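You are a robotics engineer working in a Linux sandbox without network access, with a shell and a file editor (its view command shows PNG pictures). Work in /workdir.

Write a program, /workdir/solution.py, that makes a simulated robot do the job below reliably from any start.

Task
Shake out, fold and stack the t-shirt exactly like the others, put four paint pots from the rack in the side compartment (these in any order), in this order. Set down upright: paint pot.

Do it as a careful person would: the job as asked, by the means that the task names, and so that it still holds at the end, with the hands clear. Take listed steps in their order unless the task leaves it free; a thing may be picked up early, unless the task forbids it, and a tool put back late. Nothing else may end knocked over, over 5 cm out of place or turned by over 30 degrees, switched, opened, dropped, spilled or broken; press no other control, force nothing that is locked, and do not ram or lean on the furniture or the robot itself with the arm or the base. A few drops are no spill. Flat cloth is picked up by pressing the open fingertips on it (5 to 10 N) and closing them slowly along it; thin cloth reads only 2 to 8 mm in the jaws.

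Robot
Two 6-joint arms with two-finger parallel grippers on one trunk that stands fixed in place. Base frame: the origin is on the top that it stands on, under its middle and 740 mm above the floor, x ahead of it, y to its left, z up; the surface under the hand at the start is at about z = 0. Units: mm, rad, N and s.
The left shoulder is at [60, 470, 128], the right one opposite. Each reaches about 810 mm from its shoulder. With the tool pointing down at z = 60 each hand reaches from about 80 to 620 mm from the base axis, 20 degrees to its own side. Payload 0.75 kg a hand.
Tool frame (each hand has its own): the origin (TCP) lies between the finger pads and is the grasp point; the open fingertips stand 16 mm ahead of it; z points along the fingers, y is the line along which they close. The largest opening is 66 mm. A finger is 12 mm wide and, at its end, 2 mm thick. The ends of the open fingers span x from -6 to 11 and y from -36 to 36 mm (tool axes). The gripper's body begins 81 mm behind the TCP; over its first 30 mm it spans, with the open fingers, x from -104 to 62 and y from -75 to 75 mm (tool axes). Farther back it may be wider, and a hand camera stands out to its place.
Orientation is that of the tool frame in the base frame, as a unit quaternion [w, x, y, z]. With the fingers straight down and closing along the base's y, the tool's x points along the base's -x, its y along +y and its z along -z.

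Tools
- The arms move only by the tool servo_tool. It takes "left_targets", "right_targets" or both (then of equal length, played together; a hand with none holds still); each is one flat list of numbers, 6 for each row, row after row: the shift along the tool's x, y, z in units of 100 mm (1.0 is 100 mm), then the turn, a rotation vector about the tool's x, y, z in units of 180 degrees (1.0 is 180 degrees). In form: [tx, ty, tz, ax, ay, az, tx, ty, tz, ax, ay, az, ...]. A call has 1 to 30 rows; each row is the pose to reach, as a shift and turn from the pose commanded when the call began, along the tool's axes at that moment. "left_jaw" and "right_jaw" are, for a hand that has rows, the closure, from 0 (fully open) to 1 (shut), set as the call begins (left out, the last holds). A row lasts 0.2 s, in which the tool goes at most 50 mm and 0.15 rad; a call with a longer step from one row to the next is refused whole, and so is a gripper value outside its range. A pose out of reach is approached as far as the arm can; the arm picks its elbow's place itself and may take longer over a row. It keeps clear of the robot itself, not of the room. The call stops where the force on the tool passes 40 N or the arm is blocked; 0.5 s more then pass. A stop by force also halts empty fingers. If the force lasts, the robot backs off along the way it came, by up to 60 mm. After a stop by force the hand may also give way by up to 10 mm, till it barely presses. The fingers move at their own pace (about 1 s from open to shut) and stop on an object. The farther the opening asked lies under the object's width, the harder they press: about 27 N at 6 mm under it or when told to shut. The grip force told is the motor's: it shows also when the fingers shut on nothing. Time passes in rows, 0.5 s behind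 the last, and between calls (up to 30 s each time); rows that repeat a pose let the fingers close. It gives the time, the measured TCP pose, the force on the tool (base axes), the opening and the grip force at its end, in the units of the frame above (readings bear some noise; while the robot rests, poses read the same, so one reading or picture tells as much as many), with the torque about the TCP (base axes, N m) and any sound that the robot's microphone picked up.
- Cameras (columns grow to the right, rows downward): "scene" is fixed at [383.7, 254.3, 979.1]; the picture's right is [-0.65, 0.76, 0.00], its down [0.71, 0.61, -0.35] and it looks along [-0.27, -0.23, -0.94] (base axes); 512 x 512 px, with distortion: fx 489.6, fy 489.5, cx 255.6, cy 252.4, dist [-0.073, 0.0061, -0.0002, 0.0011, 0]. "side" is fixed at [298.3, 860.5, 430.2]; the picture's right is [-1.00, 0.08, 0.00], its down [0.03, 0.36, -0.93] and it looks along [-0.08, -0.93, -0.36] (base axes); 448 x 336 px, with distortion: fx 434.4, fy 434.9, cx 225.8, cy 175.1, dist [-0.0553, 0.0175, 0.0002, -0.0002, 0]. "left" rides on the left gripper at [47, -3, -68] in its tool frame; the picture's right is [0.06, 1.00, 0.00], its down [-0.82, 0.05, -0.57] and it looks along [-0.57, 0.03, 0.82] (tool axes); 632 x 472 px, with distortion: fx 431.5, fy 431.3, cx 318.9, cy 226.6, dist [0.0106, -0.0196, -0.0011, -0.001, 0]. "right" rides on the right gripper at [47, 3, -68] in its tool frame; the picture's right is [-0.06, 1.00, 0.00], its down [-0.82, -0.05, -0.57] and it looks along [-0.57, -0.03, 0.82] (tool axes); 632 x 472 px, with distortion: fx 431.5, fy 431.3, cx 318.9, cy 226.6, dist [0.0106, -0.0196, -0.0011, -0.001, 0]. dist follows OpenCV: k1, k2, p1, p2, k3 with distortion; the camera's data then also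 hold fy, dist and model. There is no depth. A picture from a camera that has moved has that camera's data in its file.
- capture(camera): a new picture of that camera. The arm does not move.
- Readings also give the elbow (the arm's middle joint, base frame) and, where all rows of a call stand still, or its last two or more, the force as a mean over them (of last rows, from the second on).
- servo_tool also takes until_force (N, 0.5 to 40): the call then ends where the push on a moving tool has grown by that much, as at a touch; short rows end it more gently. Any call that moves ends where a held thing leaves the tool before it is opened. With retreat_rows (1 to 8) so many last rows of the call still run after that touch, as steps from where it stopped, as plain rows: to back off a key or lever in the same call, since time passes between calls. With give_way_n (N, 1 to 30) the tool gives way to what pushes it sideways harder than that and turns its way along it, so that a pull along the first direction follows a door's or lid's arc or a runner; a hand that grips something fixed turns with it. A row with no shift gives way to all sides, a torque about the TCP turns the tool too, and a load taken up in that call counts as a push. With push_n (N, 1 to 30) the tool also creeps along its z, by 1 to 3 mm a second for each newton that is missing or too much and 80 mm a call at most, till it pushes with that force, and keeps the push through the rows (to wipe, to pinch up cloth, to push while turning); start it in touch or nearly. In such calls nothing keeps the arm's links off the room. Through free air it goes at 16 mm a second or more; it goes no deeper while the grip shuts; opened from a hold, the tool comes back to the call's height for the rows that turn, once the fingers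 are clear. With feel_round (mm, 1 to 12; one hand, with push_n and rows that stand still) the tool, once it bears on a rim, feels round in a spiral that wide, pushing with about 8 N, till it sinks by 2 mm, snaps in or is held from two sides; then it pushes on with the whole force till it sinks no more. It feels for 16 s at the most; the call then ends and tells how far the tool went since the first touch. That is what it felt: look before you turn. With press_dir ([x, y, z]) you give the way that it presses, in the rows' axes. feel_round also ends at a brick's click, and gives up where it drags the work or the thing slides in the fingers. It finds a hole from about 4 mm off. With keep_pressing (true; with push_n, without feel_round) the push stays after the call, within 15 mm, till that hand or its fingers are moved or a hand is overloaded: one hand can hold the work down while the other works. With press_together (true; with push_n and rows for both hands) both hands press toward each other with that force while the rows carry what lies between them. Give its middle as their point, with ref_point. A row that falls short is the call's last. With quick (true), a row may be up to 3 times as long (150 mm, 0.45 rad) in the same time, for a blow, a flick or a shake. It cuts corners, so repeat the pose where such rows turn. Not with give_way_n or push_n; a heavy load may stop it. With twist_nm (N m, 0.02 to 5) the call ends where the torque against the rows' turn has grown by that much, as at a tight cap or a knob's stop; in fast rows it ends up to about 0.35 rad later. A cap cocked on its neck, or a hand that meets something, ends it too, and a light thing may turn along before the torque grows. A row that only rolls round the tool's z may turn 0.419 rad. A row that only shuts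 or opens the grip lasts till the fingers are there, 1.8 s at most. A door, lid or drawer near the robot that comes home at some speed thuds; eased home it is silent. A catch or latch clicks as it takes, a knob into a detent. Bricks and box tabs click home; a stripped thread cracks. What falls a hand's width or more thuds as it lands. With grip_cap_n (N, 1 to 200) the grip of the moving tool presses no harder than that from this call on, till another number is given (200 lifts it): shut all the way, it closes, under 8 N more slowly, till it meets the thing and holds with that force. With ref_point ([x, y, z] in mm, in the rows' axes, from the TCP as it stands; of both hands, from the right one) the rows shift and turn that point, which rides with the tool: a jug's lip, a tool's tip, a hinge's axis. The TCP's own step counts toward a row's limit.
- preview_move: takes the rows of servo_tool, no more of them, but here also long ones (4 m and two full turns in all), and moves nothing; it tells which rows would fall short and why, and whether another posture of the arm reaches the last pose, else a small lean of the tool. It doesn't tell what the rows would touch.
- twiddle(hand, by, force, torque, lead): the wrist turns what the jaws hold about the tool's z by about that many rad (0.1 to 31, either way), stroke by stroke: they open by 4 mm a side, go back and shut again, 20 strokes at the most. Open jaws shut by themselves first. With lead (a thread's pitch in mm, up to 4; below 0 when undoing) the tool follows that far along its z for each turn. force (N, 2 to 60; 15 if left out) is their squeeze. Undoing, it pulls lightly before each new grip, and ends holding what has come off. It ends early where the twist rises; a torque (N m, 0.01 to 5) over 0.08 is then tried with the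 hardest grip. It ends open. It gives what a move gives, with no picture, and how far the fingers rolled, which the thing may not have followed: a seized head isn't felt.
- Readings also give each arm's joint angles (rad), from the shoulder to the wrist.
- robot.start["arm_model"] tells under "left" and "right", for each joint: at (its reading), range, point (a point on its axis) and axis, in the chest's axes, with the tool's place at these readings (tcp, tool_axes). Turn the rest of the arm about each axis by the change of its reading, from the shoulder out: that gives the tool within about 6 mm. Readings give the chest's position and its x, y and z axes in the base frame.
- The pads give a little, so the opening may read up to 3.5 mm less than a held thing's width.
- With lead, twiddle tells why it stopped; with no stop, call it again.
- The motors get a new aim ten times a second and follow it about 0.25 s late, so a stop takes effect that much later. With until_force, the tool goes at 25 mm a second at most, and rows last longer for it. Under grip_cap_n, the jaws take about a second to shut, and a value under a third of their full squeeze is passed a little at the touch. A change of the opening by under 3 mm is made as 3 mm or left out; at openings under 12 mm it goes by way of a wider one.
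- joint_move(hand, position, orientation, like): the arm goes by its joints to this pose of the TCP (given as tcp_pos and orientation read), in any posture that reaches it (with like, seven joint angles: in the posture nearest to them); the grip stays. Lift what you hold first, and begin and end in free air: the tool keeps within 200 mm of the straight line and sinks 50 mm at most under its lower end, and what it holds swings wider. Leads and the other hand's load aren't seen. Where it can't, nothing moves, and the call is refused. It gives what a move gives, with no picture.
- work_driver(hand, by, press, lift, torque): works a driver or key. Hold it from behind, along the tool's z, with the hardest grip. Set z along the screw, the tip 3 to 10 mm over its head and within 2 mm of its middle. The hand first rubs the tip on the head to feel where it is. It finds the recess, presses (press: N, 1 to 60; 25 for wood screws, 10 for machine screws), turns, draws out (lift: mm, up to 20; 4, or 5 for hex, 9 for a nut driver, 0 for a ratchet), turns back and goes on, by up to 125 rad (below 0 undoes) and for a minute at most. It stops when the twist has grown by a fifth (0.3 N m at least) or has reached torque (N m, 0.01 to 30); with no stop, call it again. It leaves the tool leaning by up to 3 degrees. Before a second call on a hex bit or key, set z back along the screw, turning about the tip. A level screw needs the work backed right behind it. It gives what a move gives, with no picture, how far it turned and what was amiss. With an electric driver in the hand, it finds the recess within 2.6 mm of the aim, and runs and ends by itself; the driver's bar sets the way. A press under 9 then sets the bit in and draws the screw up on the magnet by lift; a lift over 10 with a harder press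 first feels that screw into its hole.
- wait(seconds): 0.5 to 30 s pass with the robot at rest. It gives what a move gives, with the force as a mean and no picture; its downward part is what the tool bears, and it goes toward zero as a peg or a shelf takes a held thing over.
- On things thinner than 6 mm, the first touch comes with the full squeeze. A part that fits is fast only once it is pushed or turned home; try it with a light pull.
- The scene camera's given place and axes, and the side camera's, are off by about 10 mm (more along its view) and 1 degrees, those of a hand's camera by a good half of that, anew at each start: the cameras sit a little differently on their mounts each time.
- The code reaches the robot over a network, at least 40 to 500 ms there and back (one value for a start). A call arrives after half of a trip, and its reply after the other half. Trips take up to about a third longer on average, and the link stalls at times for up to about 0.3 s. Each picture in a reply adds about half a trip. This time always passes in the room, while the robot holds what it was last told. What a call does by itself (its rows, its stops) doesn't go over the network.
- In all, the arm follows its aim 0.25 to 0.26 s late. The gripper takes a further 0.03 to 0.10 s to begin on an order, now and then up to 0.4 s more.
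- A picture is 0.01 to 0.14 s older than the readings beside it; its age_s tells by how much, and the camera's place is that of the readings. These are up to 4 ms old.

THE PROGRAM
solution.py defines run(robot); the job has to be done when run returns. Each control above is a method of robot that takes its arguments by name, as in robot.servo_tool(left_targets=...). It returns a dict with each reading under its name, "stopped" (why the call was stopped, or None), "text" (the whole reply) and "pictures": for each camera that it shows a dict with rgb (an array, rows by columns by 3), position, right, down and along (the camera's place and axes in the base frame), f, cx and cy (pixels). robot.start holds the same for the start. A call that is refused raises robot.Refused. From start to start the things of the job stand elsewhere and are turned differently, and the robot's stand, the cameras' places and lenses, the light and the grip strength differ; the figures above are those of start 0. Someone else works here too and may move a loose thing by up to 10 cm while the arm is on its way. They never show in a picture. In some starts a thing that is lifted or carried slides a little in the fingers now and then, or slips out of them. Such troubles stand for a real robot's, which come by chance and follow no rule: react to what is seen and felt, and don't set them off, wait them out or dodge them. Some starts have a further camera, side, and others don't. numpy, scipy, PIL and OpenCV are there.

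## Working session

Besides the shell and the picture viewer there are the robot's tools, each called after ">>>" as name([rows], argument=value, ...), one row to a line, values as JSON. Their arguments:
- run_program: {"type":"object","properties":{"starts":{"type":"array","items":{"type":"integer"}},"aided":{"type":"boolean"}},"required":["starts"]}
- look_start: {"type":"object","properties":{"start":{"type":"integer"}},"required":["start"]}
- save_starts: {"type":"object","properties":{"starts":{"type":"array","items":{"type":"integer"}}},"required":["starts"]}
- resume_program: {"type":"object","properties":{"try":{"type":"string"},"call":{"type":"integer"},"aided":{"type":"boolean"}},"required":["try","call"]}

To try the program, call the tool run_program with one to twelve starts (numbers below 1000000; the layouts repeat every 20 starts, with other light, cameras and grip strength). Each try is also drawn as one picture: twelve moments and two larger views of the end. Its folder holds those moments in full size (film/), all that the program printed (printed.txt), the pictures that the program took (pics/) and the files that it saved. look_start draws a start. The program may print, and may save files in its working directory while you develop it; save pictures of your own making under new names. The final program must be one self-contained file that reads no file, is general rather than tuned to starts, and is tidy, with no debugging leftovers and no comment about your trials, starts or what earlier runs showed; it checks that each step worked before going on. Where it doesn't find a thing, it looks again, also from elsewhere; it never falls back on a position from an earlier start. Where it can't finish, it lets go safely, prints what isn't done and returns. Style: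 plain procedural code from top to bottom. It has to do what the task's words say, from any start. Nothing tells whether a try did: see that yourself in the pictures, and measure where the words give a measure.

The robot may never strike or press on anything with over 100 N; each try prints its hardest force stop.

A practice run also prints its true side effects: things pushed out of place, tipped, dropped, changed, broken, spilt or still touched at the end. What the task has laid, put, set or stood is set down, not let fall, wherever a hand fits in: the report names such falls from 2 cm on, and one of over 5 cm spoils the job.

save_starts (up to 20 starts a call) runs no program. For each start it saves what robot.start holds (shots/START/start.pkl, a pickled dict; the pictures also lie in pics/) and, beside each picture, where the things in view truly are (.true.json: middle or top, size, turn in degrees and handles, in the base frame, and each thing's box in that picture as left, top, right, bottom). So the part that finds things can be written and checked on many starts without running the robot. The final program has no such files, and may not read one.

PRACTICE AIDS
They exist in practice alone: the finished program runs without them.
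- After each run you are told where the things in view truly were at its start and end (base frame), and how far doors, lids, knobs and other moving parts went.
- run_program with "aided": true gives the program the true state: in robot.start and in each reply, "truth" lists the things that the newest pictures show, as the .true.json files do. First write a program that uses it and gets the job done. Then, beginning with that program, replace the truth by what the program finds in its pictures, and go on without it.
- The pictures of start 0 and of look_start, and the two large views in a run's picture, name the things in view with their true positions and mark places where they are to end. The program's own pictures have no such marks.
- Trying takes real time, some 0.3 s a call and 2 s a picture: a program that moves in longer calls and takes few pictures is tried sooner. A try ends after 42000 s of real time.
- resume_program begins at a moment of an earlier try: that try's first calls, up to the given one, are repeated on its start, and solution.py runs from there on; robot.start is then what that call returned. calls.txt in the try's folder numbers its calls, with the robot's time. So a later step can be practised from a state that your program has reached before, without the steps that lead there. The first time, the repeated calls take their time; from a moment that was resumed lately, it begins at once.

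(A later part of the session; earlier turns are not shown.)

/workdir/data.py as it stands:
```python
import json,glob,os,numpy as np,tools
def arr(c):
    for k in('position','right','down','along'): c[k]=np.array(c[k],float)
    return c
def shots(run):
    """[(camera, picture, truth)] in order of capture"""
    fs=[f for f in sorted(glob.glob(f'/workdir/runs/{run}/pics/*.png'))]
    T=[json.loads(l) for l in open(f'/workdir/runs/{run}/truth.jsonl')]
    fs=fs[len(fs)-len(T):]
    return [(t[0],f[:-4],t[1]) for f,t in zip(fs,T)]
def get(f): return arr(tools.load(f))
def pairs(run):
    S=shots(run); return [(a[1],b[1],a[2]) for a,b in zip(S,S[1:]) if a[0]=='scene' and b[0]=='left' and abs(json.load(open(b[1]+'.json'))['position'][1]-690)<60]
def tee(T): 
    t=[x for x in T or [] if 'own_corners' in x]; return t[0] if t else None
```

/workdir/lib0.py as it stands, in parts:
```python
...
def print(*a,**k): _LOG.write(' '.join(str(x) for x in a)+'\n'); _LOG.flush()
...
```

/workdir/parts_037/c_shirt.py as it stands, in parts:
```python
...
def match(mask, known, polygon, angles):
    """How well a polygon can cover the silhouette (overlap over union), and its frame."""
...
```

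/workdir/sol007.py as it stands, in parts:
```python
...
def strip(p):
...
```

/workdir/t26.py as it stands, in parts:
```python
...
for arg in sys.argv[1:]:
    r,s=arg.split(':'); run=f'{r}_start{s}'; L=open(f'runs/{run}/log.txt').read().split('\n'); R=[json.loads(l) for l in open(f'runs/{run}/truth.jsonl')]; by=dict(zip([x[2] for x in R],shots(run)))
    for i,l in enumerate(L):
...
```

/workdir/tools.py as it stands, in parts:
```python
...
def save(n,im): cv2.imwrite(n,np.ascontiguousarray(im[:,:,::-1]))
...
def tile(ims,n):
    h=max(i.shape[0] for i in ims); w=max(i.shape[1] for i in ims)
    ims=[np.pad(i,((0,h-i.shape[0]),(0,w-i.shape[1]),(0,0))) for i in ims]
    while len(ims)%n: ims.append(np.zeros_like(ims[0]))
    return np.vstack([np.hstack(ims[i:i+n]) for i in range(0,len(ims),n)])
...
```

View /workdir/v/a.png

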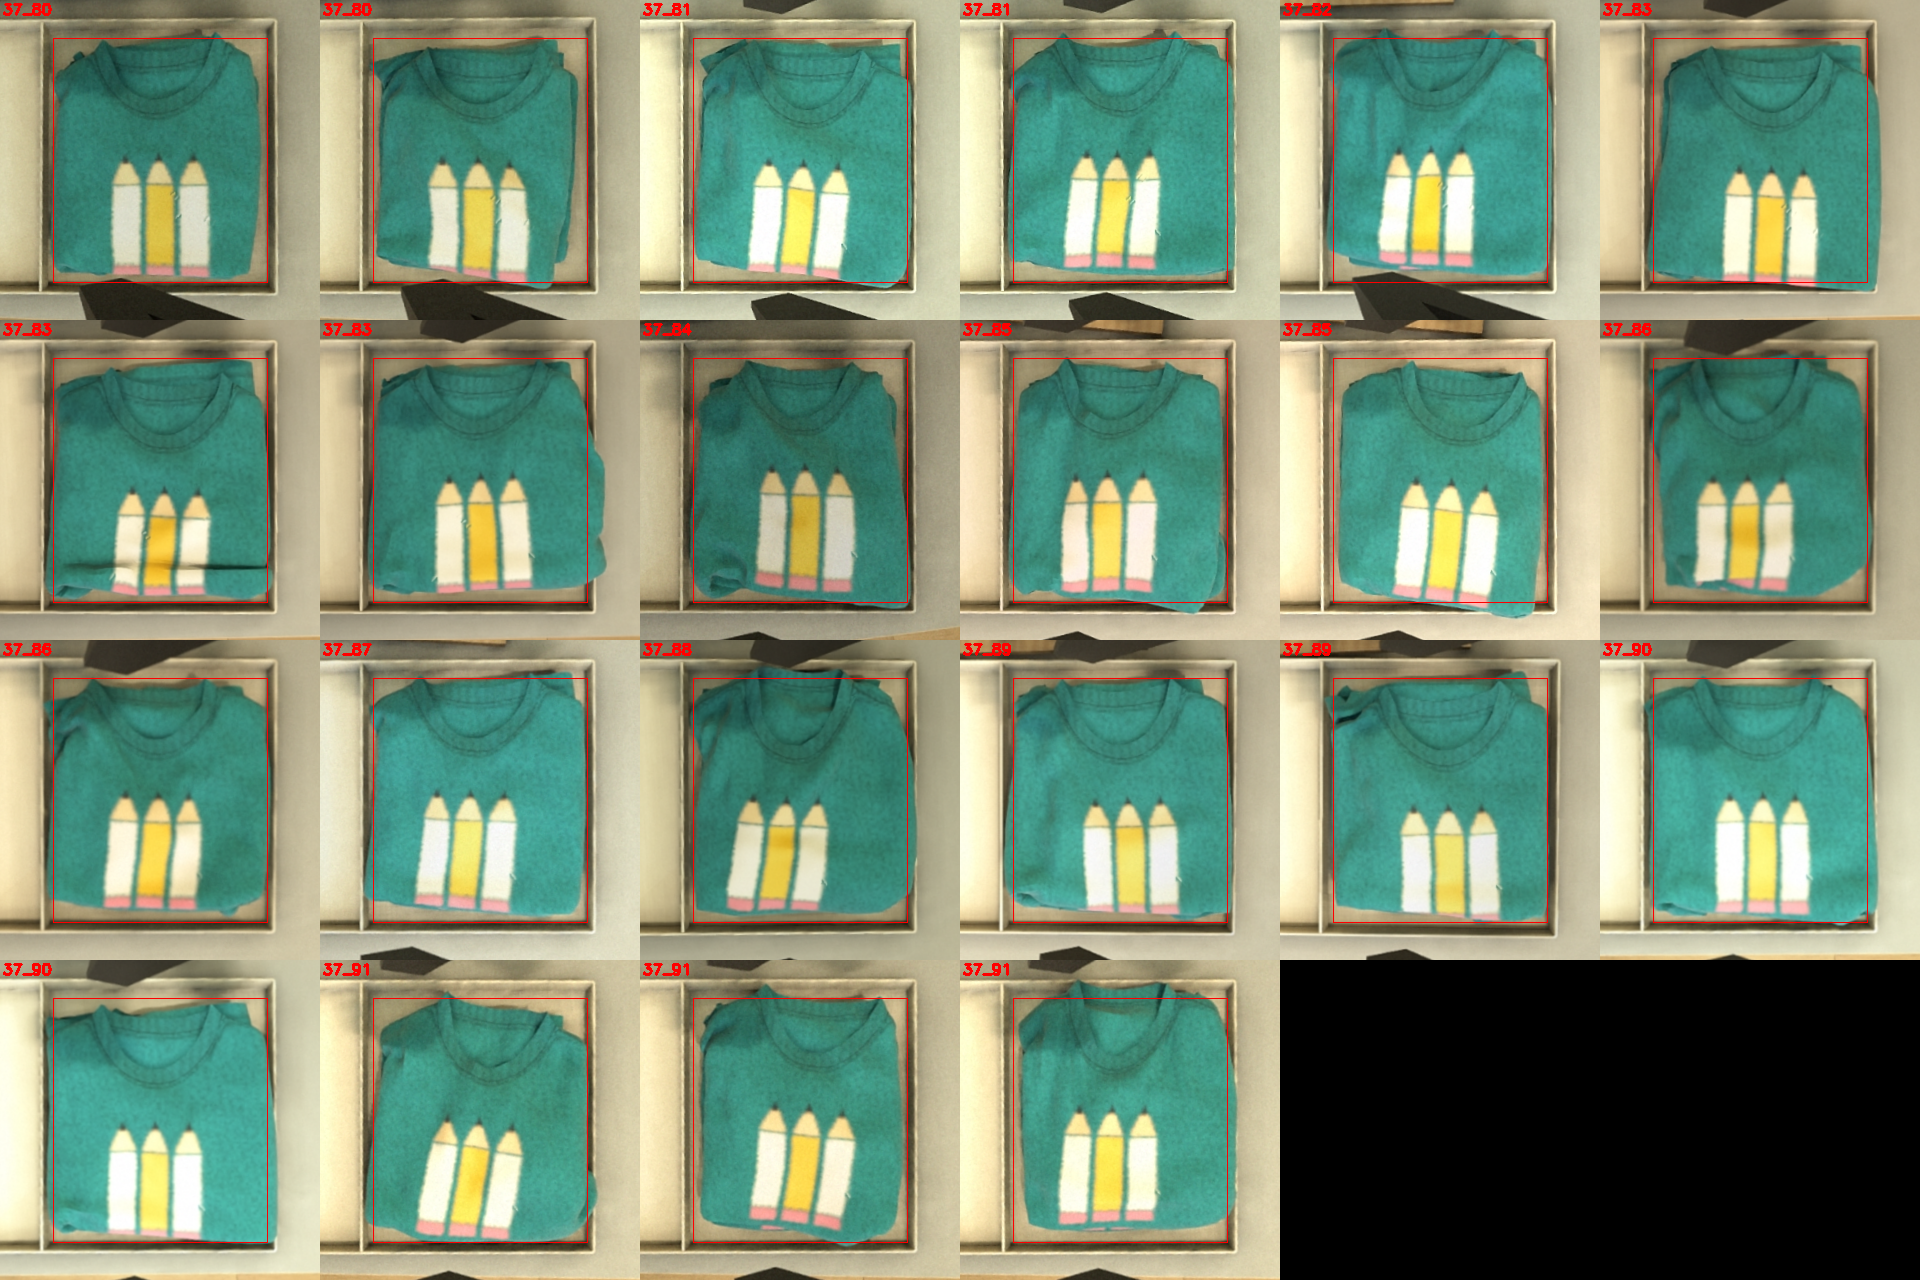

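```bash
cd /workdir; python var.py 037 80 81 82 83 84 85 86 87 88 89 90 91 2>&1 | grep patted; echo; grep -n "SETBACK\|short\|move \|!! out" runs/037_start82/log.txt | head -30; grep -n -B8 -m1 "SETBACK" runs/037_start82/log.txt | cut -c1-220
```

```text
80 patted out [[-10,-30],[-16,-20],[-12,-8],[-20,-10]] mid [0, 6] 59 neck [2, -105] 62 own [[-3,-111],[-90,-100],[36,10],[-7,-39]] top 81 0.26
80 patted out [[4,-30],[-30,-2],[-8,-24],[-38,4]] mid [-4, 11] 61 neck [6, -94] 65 own [[-41,-100],[-85,-105],[20,30],[-12,-18]] top 89 0.24
81 patted out [[-4,-20],[-6,-4],[-6,-21],[-6,-2]] mid [9, 8] 58 neck [7, -101] 55 own [[26,-104],[-64,-120],[25,14],[-3,3]] top 84 0.27
81 patted out [[-24,-13],[-6,-6],[0,-19],[4,-12]] mid [3, 7] 57 neck [0, -114] 56 own [[27,-102],[-58,-116],[19,15],[-20,0]] top 81 0.29
82 patted out [[0,-13],[-10,-2],[0,-30],[4,-18]] mid [3, 0] 56 neck [-1, -119] 53 own [[13,-107],[-76,-115],[36,-19],[-20,-16]] top 78 0.28
83 patted out [[-16,-29],[-8,-6],[0,-9],[10,5]] mid [10, 20] 55 neck [6, -97] 58 own [[22,-96],[-42,-87],[27,50],[-19,3]] top 75 0.29
83 patted out [[-4,-25],[-16,-1],[-6,-2],[-2,-16]] mid [2, 15] 58 neck [5, -95] 55 own [[10,-109],[-63,-104],[17,34],[-13,21]] top 89 0.28
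83 patted out [[-4,-23],[-16,-4],[-6,-10],[20,-32]] mid [7, 10] 57 neck [3, -102] 61 own [[-12,-86],[-81,-104],[28,30],[1,-22]] top 80 0.28
84 patted out [[-6,-41],[-28,-14],[-14,-7],[0,8]] mid [6, 25] 59 neck [0, -112] 47 own [[-19,-35],[-30,-52],[31,16],[-2,-3]] top 87 0.27
85 patted out [[-6,-34],[-6,-29],[-2,-16],[0,-9]] mid [4, 20] 60 neck [0, -110] 50 own [[-24,-28],[-37,-94],[10,26],[-8,-7]] top 89 0.28
85 patted out [[-8,-34],[-26,-14],[-12,-16],[-18,5]] mid [7, 24] 61 neck [24, -101] 50 own [[-34,-45],[-31,-65],[19,6],[-18,18]] top 90 0.26
86 patted out [[8,-9],[-40,9],[-14,-17],[0,-39]] mid [-3, 2] 60 neck [-11, -122] 55 own [[-44,-81],[-84,-114],[-43,13],[-17,15]] top 86 0.27
86 patted out [[12,-25],[-24,-5],[0,-23],[-30,-6]] mid [-3, 6] 58 neck [-8, -110] 55 own [[0,-96],[-65,-104],[-3,34],[-32,1]] top 88 0.27
87 patted out [[6,-28],[-14,7],[4,-25],[-16,-11]] mid [-1, 4] 57 neck [-3, -113] 53 own [[16,-116],[-80,-104],[40,-12],[-10,5]] top 81 0.28
88 patted out [[-6,-8],[-28,1],[-2,-12],[2,-31]] mid [3, 0] 59 neck [3, -131] 51 own [[-6,-83],[-70,-115],[13,-15],[4,17]] top 86 0.29
89 patted out [[-4,-15],[-24,1],[-2,-25],[6,-12]] mid [0, 8] 56 neck [-2, -111] 56 own [[-3,-97],[-76,-118],[14,37],[-41,-8]] top 85 0.29
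89 patted out [[10,-21],[-24,8],[-10,-17],[-4,-9]] mid [2, 8] 57 neck [1, -97] 65 own [[-11,-111],[-100,-108],[28,16],[-55,-7]] top 81 0.28
90 patted out [[14,-27],[-8,-24],[-4,-13],[4,-10]] mid [-1, 14] 56 neck [-2, -110] 52 own [[-19,-75],[-89,-105],[20,10],[-30,20]] top 82 0.3
90 patted out [[8,-21],[-20,-4],[-12,-7],[12,1]] mid [4, 16] 55 neck [-3, -100] 59 own [[7,-90],[-78,-106],[29,6],[7,22]] top 81 0.29
91 patted out [[-8,-28],[-8,-37],[6,-22],[-6,-10]] mid [8, 20] 59 neck [18, -116] 47 own [[16,-63],[-10,-57],[33,-23],[0,39]] top 89 0.28
91 patted out [[-14,-15],[-28,0],[-8,-25],[-24,-12]] mid [3, -1] 59 neck [23, -119] 54 own [[-20,-85],[-67,-109],[25,-32],[-20,-8]] top 86 0.26
91 patted out [[-20,-6],[-22,5],[-14,-19],[0,-25]] mid [10, -7] 58 neck [5, -136] 44 own [[-19,-82],[-68,-118],[27,-30],[-10,-6]] top 81 0.28

65:   move lay_by_side -1 {'right': [512, 122, 52], 'left': [508, 88, -96]}
67:  !! short [22.0]
68:SETBACK a pose was out of reach
83:   move lay_by_side -1 {'right': [512, 122, 52], 'left': [508, 88, -96]}
85:  !! short [24.0]
86:SETBACK a pose was out of reach
101:   move lay_by_side -1 {'right': [512, 122, 52], 'left': [508, 88, -95]}
103:  !! short [23.0]
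104:SETBACK a pose was out of reach
119:   move lay_by_side -1 {'right': [512, 122, 52], 'left': [508, 88, -96]}
121:  !! short [21.0]
122:SETBACK a pose was out of reach
137:   move lay_by_side -1 {'right': [512, 122, 52], 'left': [508, 88, -96]}
139:  !! short [24.0]
140:SETBACK a pose was out of reach
155:   move lay_by_side -1 {'right': [512, 122, 52], 'left': [508, 88, -96]}
157:  !! short [22.0]
158:SETBACK a pose was out of reach
173:   move lay_by_side -1 {'right': [512, 122, 52], 'left': [508, 88, -95]}
175:  !! short [24.0]
176:SETBACK a pose was out of reach
228:   move lay_by_side -1 {'right': [511, 93, 51], 'left': [186, 202, -18]}
254:   move lay_by_shoulders -1 {'right': [127, 224, 84], 'left': [495, 139, -37]}
280:   move lay_by_side -1 {'right': [502, 66, 50], 'left': [187, 174, -19]}
304:   move lay_by_shoulders 1 {'right': [452, 88, 54], 'left': [97, 218, -81]}
330:   move lay_by_side -1 {'right': [478, 68, 52], 'left': [184, 160, -17]}
363:   move lay_by_shoulders 1 {'right': [434, 86, 56], 'left': [80, 219, -85]}
60-#46 cap scene TRUE [[490, 71, 2], [259, 275, 11], [470, 596, 10], [533, 75, 1]] [445, 330, 2] 0.49 35.0
61-#47 cap left TRUE [[490, 71, 2], [259, 275, 11], [470, 596, 10], [533, 75, 1]] [445, 330, 2] 0.49 35.0
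62-BOX [ 357.6 -143.8   -0.9] pile [ 362.8 -192.9    0.3] wall 25.57 0.08
63-   fits {'open': 0.75, 'by sleeve +1': 0.75, 'by sleeve -1': 0.74}
64-ROUND open [676.5 510.  227.1] area 88188.0 print 0.0
65-   move lay_by_side -1 {'right': [512, 122, 52], 'left': [508, 88, -96]}
66-#48[5s] servo t=92.6  | l [520 101 219] e=[ 13  14 177] F=[2 3 5] w=38.0 | r [517 102 174] e=[ 12 -11 130] F=[ 0 -3  3] w=38.0
67-  !! short [22.0]
68:SETBACK a pose was out of reach
```

```bash
cd /workdir; grep -h "walls" runs/037_start*/log.txt | awk '{printf "%s/%s ", $2,$3; if (NR%4==0) print ""}'; sed -n '/SHIRT/,$p' runs/037_start80/log.txt | cut -c1-170 | head -90
```

```text
-3/0.0 13/0.0 14/-0.0 -16/-0.0 
3/0.01 2/0.01 3/0.02 2/0.02 
4/0.01 5/0.01 5/0.01 5/0.02 
-6/0.01 -4/0.01 -2/0.01 -2/0.01 
-5/0.0 -5/0.0 -6/0.01 -7/0.01 
-1/0.0 -7/0.0 -7/0.01 -9/0.01 
7/0.01 8/0.0 18/-0.0 16/0.0 
7/0.0 9/0.0 11/0.01 14/0.01 
9/0.01 10/0.01 10/0.01 12/0.0 
-3/0.0 -3/0.0 -3/0.0 0/0.01 
-2/0.0 -2/0.01 -8/0.01 -8/0.01 
6/0.0 7/0.0 7/0.01 8/0.02 
SHIRT []
#415[8s] servo t=781.8  | l [402 661 342] e=[2 1 2] F=[0 0 0] w=65.9 | r [ 281 -428  281] e=[1 2 1] F=[5 2 5] w=65.9
#416[0s] joint t=782.6  | l [402 661 342] e=[2 1 2] F=[ 0 -1  0] w=65.9 | r [ 281 -428  280] e=[1 2 0] F=[6 2 6] w=65.9
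#417[0s] joint t=783.5  | l [402 661 342] e=[2 1 2] F=[0 0 0] w=65.9 | r [ 281 -428  280] e=[1 2 0] F=[6 3 5] w=65.9
#418 cap scene TRUE [[275, -142, 48], [271, -98, 47], [404, -206, 68], [356, -173, 47]] [280, -189, 65] 0.24 89.0
POTS {'green': array([166.2,  14.9]), 'blue': array([160.6, -45. ]), 'yellow': array([ 156.3, -105.3]), 'red': array([ 151. , -165.8])}
#419[2s] servo t=786.9  | l [402 661 342] e=[2 1 2] F=[0 0 0] w=65.9 | r [166  15 105] e=[ 0  0 11] F=[0 2 4] w=65.9
#420 cap right TRUE [[275, -142, 48], [271, -98, 47], [404, -206, 68], [356, -173, 47]] [280, -189, 65] 0.24 89.0
   hand (array([-6.9,  3.2, -2.4]), array([-2., -2.,  2., -1.,  2.,  2., -2.,  1.]))
   lid green (array([-2.5,  8.2, -2.8]), 0.5)
#421[1s] servo t=788.1  | l [402 661 342] e=[2 1 2] F=[ 0  1 -1] w=65.9 | r [166  21  74] e=[ 2 -2  9] F=[2 2 3] w=65.9
#422 cap right TRUE [[275, -142, 48], [271, -98, 47], [404, -206, 68], [356, -173, 47]] [280, -189, 65] 0.24 89.0
   lid (array([-0.4, -1. ,  0.1]), 0.9) miss [ -2.8   0.8 -37.6]
#423[1s] servo t=789.3  | l [402 661 342] e=[2 1 2] F=[0 0 0] w=65.9 | r [164  23  38] e=[ 2 -1 11] F=[1 2 3] w=65.9
#424 cap right TRUE [[275, -142, 48], [271, -98, 47], [404, -206, 68], [356, -173, 47]] [280, -189, 65] 0.24 89.0
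   lid (array([-0.2, -1.3,  0.9]), 1.0) miss [-0.6 -1.8 -0.8]
#425[2s] servo t=791.9  | l [402 661 342] e=[2 1 2] F=[0 0 0] w=65.9 | r [163  21  35] e=[ 1 -3  7] F=[2 3 4] w=30.8
#426[4s] servo t=795.5  | l [402 661 342] e=[2 1 2] F=[ 0 -1  0] w=65.9 | r [421 -14  78] e=[-5 -3  9] F=[ -8 -11  -1] w=30.8
#427 cap right TRUE [[275, -142, 48], [271, -98, 47], [404, -206, 68], [356, -173, 47]] [280, -189, 65] 0.24 89.0
   walls -3 0.0
#428[1s] servo t=796.7  | l [402 661 342] e=[2 1 2] F=[0 0 0] w=65.9 | r [426  -8  52] e=[-4 -3  5] F=[4 5 1] w=30.8
#429[1s] servo t=797.7  | l [402 661 342] e=[2 1 2] F=[ 0 -1  0] w=65.9 | r [426  -9  36] e=[-4 -4  9] F=[-11 -13   0] w=30.8
   press ('right', [0.4, -0.6, 0.1], -0.7)
#430[2s] servo t=798.6  | l [402 661 342] e=[2 1 2] F=[0 0 0] w=65.9 | r [428  -7  35] e=[-2 -2 18] F=[ -8 -11   7] w=30.8
   press ('right', [2.1, 0.7, -0.3], 6.0)
#431[1s] servo t=799.5  | l [402 661 342] e=[2 1 2] F=[0 0 0] w=65.9 | r [428  -7  28] e=[-2 -2 11] F=[-3 -5  2] w=47.8
#432[1s] servo t=800.8  | l [402 661 342] e=[2 1 2] F=[0 0 0] w=65.9 | r [427  -6 140] e=[ -3  -1 -10] F=[ 0  0 -6] w=47.8
#433[2s] servo t=803.5  | l [402 661 342] e=[2 1 2] F=[0 0 0] w=65.9 | r [ 284 -428  281] e=[4 2 1] F=[6 3 4] w=65.9
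#434[0s] joint t=804.3  | l [402 661 342] e=[2 1 2] F=[0 0 0] w=65.9 | r [ 284 -428  281] e=[4 2 1] F=[7 2 5] w=65.9
#435[1s] joint t=805.2  | l [402 661 342] e=[2 1 2] F=[ 0 -1  0] w=65.9 | r [ 281 -429  280] e=[1 1 0] F=[6 2 5] w=65.9
#436 cap scene TRUE [[275, -142, 48], [271, -97, 47], [404, -206, 68], [356, -173, 47]] [280, -189, 65] 0.24 89.0
POTS {'green': array([426.5,  -8.6]), 'blue': array([160.8, -45.4]), 'yellow': array([ 156.2, -105.3]), 'red': array([ 151. , -165.9])}
#437[2s] servo t=808.4  | l [402 661 342] e=[2 1 2] F=[0 0 1] w=65.9 | r [162 -48 100] e=[ 1 -2  6] F=[0 1 3] w=65.9
#438 cap right TRUE [[275, -142, 48], [271, -97, 47], [404, -206, 68], [356, -173, 47]] [280, -189, 65] 0.24 89.0
   lid blue (array([-2.2,  7.4, -1.7]), 0.5)
#439[1s] servo t=809.4  | l [402 661 342] e=[2 1 2] F=[0 0 0] w=65.9 | r [158 -39  74] e=[ 0 -3  3] F=[ 0 -3  1] w=65.9
#440 cap right TRUE [[275, -142, 48], [271, -97, 47], [404, -206, 68], [356, -173, 47]] [280, -189, 65] 0.24 89.0
   lid (array([-0.1, -0. , -0.4]), 0.9) miss [  0.7   0.8 -37.6]
#441[1s] servo t=810.6  | l [402 661 342] e=[2 1 2] F=[0 0 0] w=65.9 | r [158 -37  41] e=[ 0 -2  8] F=[0 2 3] w=65.9
#442 cap right TRUE [[275, -142, 48], [271, -97, 47], [404, -206, 68], [356, -173, 47]] [280, -189, 65] 0.24 89.0
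   lid (array([-0.2, -1.5,  0.5]), 0.9) miss [-0.  -2.5 -3.9]
#443[2s] servo t=813.2  | l [402 661 342] e=[2 1 2] F=[0 0 0] w=65.9 | r [158 -38  40] e=[ 0 -3  6] F=[0 0 3] w=30.8
#444[3s] servo t=816.6  | l [402 661 342] e=[2 1 2] F=[0 0 0] w=65.9 | r [373 -11  82] e=[-3 -2  7] F=[-5 -6  0] w=30.8
#445 cap right TRUE [[275, -142, 48], [271, -97, 47], [404, -206, 68], [356, -173, 47]] [280, -189, 65] 0.24 89.0
   walls 13 0.0
#446[1s] servo t=817.7  | l [402 661 342] e=[2 1 2] F=[0 0 0] w=65.9 | r [375 -22  45] e=[-3 -1 -7] F=[11 18 -1] w=30.8
#447[1s] servo t=818.5  | l [402 661 342] e=[2 1 2] F=[0 0 0] w=65.9 | r [375 -22  41] e=[-3 -1 -3] F=[10 15  0] w=30.8
   press ('right', [-0.1, 0.6, 0.7], 0.8)
#448[1s] servo t=819.3  | l [402 661 342] e=[2 1 2] F=[0 0 0] w=65.9 | r [374 -22  39] e=[-4 -1  1] F=[10 15  2] w=30.8
   press ('right', [-0.7, 0.1, -1.1], 2.5)
#449[2s] servo t=820.1  | l [402 661 342] e=[2 1 2] F=[0 0 0] w=65.9 | r [375 -22  39] e=[-3 -1  5] F=[ 7 12  5] w=30.8
   press ('right', [-0.6, 0.1, -1.1], 5.8)
#450[1s] servo t=821.1  | l [402 661 342] e=[2 1 2] F=[ 0  0 -1] w=65.9 | r [375 -22  38] e=[-3 -1  4] F=[4 8 1] w=47.8
#451[1s] servo t=822.4  | l [402 661 342] e=[2 1 2] F=[0 0 0] w=65.9 | r [374 -22 142] e=[-4 -1 -8] F=[-2 -3 -5] w=47.8
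#452[2s] servo t=825.0  | l [402 661 342] e=[2 1 2] F=[0 0 0] w=65.9 | r [ 283 -427  281] e=[3 3 1] F=[6 2 5] w=65.9
#453[1s] joint t=825.8  | l [402 661 342] e=[2 1 2] F=[0 0 0] w=65.9 | r [ 283 -428  281] e=[3 2 1] F=[6 2 4] w=65.9
#454[0s] joint t=826.6  | l [402 661 342] e=[2 1 2] F=[0 0 0] w=65.9 | r [ 282 -428  280] e=[2 2 0] F=[6 3 5] w=65.9
#455 cap scene TRUE [[275, -142, 48], [271, -97, 47], [404, -206, 68], [356, -173, 47]] [280, -189, 65] 0.24 89.0
POTS {'green': array([426.8,  -8.7]), 'blue': array([372.9, -26.2]), 'yellow': array([ 155.7, -108.6]), 'red': array([ 151.1, -168.8])}
#456[2s] servo t=829.9  | l [402 661 342] e=[2 1 2] F=[0 0 0] w=65.9 | r [ 158 -110  103] e=[ 2 -1  9] F=[0 1 3] w=65.9
#457 cap right TRUE [[275, -142, 48], [271, -97, 47], [404, -206, 68], [356, -173, 47]] [280, -189, 65] 0.24 89.0
   lid yellow (array([-2. ,  7.2, -0.8]), 0.8)
#458[1s] servo t=831.0  | l [402 661 342] e=[2 1 2] F=[0 0 0] w=65.9 | r [ 154 -102   76] e=[ 3 -2  8] F=[1 1 3] w=65.9
#459 cap right TRUE [[275, -142, 48], [271, -97, 47], [404, -206, 68], [356, -173, 47]] [280, -189, 65] 0.24 89.0
   lid (array([-0.4,  0.1,  0.8]), 0.6) miss [ -1.    0.9 -37.5]
#460[1s] servo t=832.2  | l [402 661 342] e=[2 1 2] F=[0 0 0] w=65.9 | r [ 152 -102   37] e=[ 2 -2  6] F=[1 2 3] w=65.9
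#461 cap right TRUE [[275, -142, 48], [271, -97, 47], [404, -206, 68], [356, -173, 47]] [280, -189, 65] 0.24 89.0
   lid (array([-0.6, -1.2, -0.9]), 1.3) miss [ 0.3 -1.1  0.7]
#462[2s] servo t=834.8  | l [402 661 342] e=[2 1 2] F=[0 0 0] w=65.9 | r [ 151 -102   35] e=[ 1 -2  4] F=[0 0 4] w=30.8
#463[3s] servo t=838.3  | l [402 661 342] e=[2 1 2] F=[0 0 0] w=65.9 | r [324  -6  79] e=[-1  1 10] F=[2 3 3] w=30.8
#464 cap right TRUE [[275, -142, 48], [271, -97, 47], [404, -206, 68], [356, -173, 47]] [280, -189, 65] 0.24 89.0
   walls 14 -0.0
#465[1s] servo t=839.5  | l [402 661 342] e=[2 1 2] F=[0 0 0] w=65.9 | r [324 -22  40] e=[-2  0 -5] F=[ 8 16 -1] w=30.8
#466[1s] servo t=840.3  | l [402 661 342] e=[2 1 2] F=[0 0 0] w=65.9 | r [325 -21  38] e=[-2  0  1] F=[ 5 11  0] w=30.8
   press ('right', [-0.1, -0.1, 3.1], -0.2)
#467[1s] servo t=841.1  | l [402 661 342] e=[2 1 2] F=[0 0 0] w=65.9 | r [325 -21  35] e=[-2 -1  4] F=[ 4 10  3] w=30.8
   press ('right', [-0.1, -0.3, -0.7], 3.5)
#468[2s] servo t=841.9  | l [402 661 342] e=[2 1 2] F=[0 0 0] w=65.9 | r [325 -21  35] e=[-2  0  7] F=[ 5 11  5] w=30.8
   press ('right', [0.1, 0.0, -0.7], 5.7)
#469[6s] servo t=843.0  | l [402 661 342] e=[2 1 2] F=[0 0 0] w=65.9 | r [325 -21  34] e=[-2  0  7] F=[1 4 1] w=47.5
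#470[6s] servo t=844.1  | l [402 661 342] e=[2 1 2] F=[0 0 0] w=65.9 | r [324 -21 144] e=[-4  0 -6] F=[-3 -4 -5] w=47.8
#471[2s] servo t=846.5  | l [402 661 342] e=[2 1 2] F=[0 0 0] w=65.9 | r [ 282 -428  274] e=[ 2  2 -6] F=[2 1 1] w=65.9
#472[1s] joint t=847.3  | l [402 661 342] e=[2 1 2] F=[0 0 0] w=65.9 | r [ 281 -428  275] e=[ 1  2 -5] F=[3 2 0] w=65.9
#473[1s] joint t=848.2  | l [402 661 342] e=[2 1 2] F=[0 0 0] w=65.9 | r [ 280 -429  275] e=[ 0  1 -5] F=[ 0  1 -4] w=65.9
#474 cap scene TRUE [[273, -146, 48], [269, -101, 47], [404, -208, 68], [354, -176, 47]] [279, -193, 65] 0.24 89.0
POTS {'green': array([423.5, -10.9]), 'blue': array([369.9, -29.1]), 'yellow': array([322.2, -28.1]), 'red': array([ 149.3, -172. ])}
#475[2s] servo t=851.5  | l [402 661 342] e=[2 1 2] F=[0 0 0] w=65.9 | r [ 151 -172  100] e=[2 0 6] F=[0 1 3] w=65.9
#476 cap right TRUE [[273, -146, 48], [269, -101, 47], [404, -208, 68], [354, -176, 47]] [279, -193, 65] 0.24 89.0
   lid red (array([-2.1,  8.2, -1.9]), 0.6)
#477[1s] servo t=852.4  | l [402 661 342] e=[2 1 2] F=[ 0 -1  0] w=65.9 | r [ 146 -164   76] e=[ 1 -1  5] F=[1 0 4] w=65.9
```

```bash
cd /workdir; cat > t35.py <<'E'
"""when does the box / rack / a pot move"""
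import sys,json,glob,re,numpy as np
for f in sorted(glob.glob(f'runs/{sys.argv[1]}_start*/truth.jsonl')):
    R=[json.loads(l) for l in open(f)]; L=open(f.replace('truth.jsonl','log.txt')).read().split('\n'); last={}; lk={}
    for c,T,k in R:
        for x in T or []:
            if x['name'] in('gift box',):
                p=np.r_[x['centre'][:2],x['yaw']]; n=x['name']
                if n in last and np.abs(p-last[n]).max()>2:
                    i=[j for j,l in enumerate(L) if re.match(f'#{lk[n]}\\b',l)]; j=[j for j,l in enumerate(L) if re.match(f'#{k}\\b',l)]
                    ev=[l.strip()[:60] for l in L[i[0] if i else 0:j[0] if j else 0] if not l.startswith(('#','   press','BOX','   fits','   body','   changed','   lid'))]
                    print(f.split('/')[1],n,(p-last[n]).tolist(),lk[n],k,ev[:4])
                last[n]=p; lk[n]=k
E
python t35.py 037
python - <<'E'
import glob,re,json,cv2,numpy as np
from data import *; from tools import tile,save
ims=[]
for s in (80,86,85,81):
    run=f'037_start{s}'; L=open(f'runs/{run}/log.txt').read().split('\n'); R=[json.loads(l) for l in open(f'runs/{run}/truth.jsonl')]; by=dict(zip([x[2] for x in R],shots(run)))
    for i,l in enumerate(L):
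        if l.startswith('   walls'):
            n=int(re.match(r'#(\d+)',L[i-1]).group(1)); im=cv2.resize(get(by[n][1])['rgb'],None,fx=.75,fy=.75); cv2.putText(im,f'{s} {l}',(2,20),0,.6,(255,0,0),2); ims.append(im)
save('v/a.png',tile(ims,4))
E
```

```text
037_start80 gift box [-2.0, -3.0, 0.0] 464 474 ['walls 14 -0.0']
037_start80 gift box [-2.0, 3.0, -1.0] 483 492 ['walls -16 -0.0']
037_start82 gift box [-4.0, -2.0, 1.0] 196 209 ['side hold 161 326']
037_start84 gift box [-5.0, 1.0, 1.0] 76 89 ['side hold 161 311']
037_start84 gift box [-2.0, -4.0, 0.0] 205 221 ['far end [133.4 181. ] 482 655', 'stretch 489 529 [4.7 5. ]']
037_start84 gift box [-3.0, -4.0, 1.0] 339 354 ['stretch 372 412 [6.  6.6]']
037_start85 gift box [-11.0, -3.0, 0.0] 94 113 ["MISSED {'right': 1.2}", 'side hold 160 332']
037_start89 gift box [-7.0, 0.0, 2.0] 66 95 ["MISSED {'right': 1.7}", "MISSED {'right': 1.9}", 'stretch 375 415 [3.8 3.3]']
```

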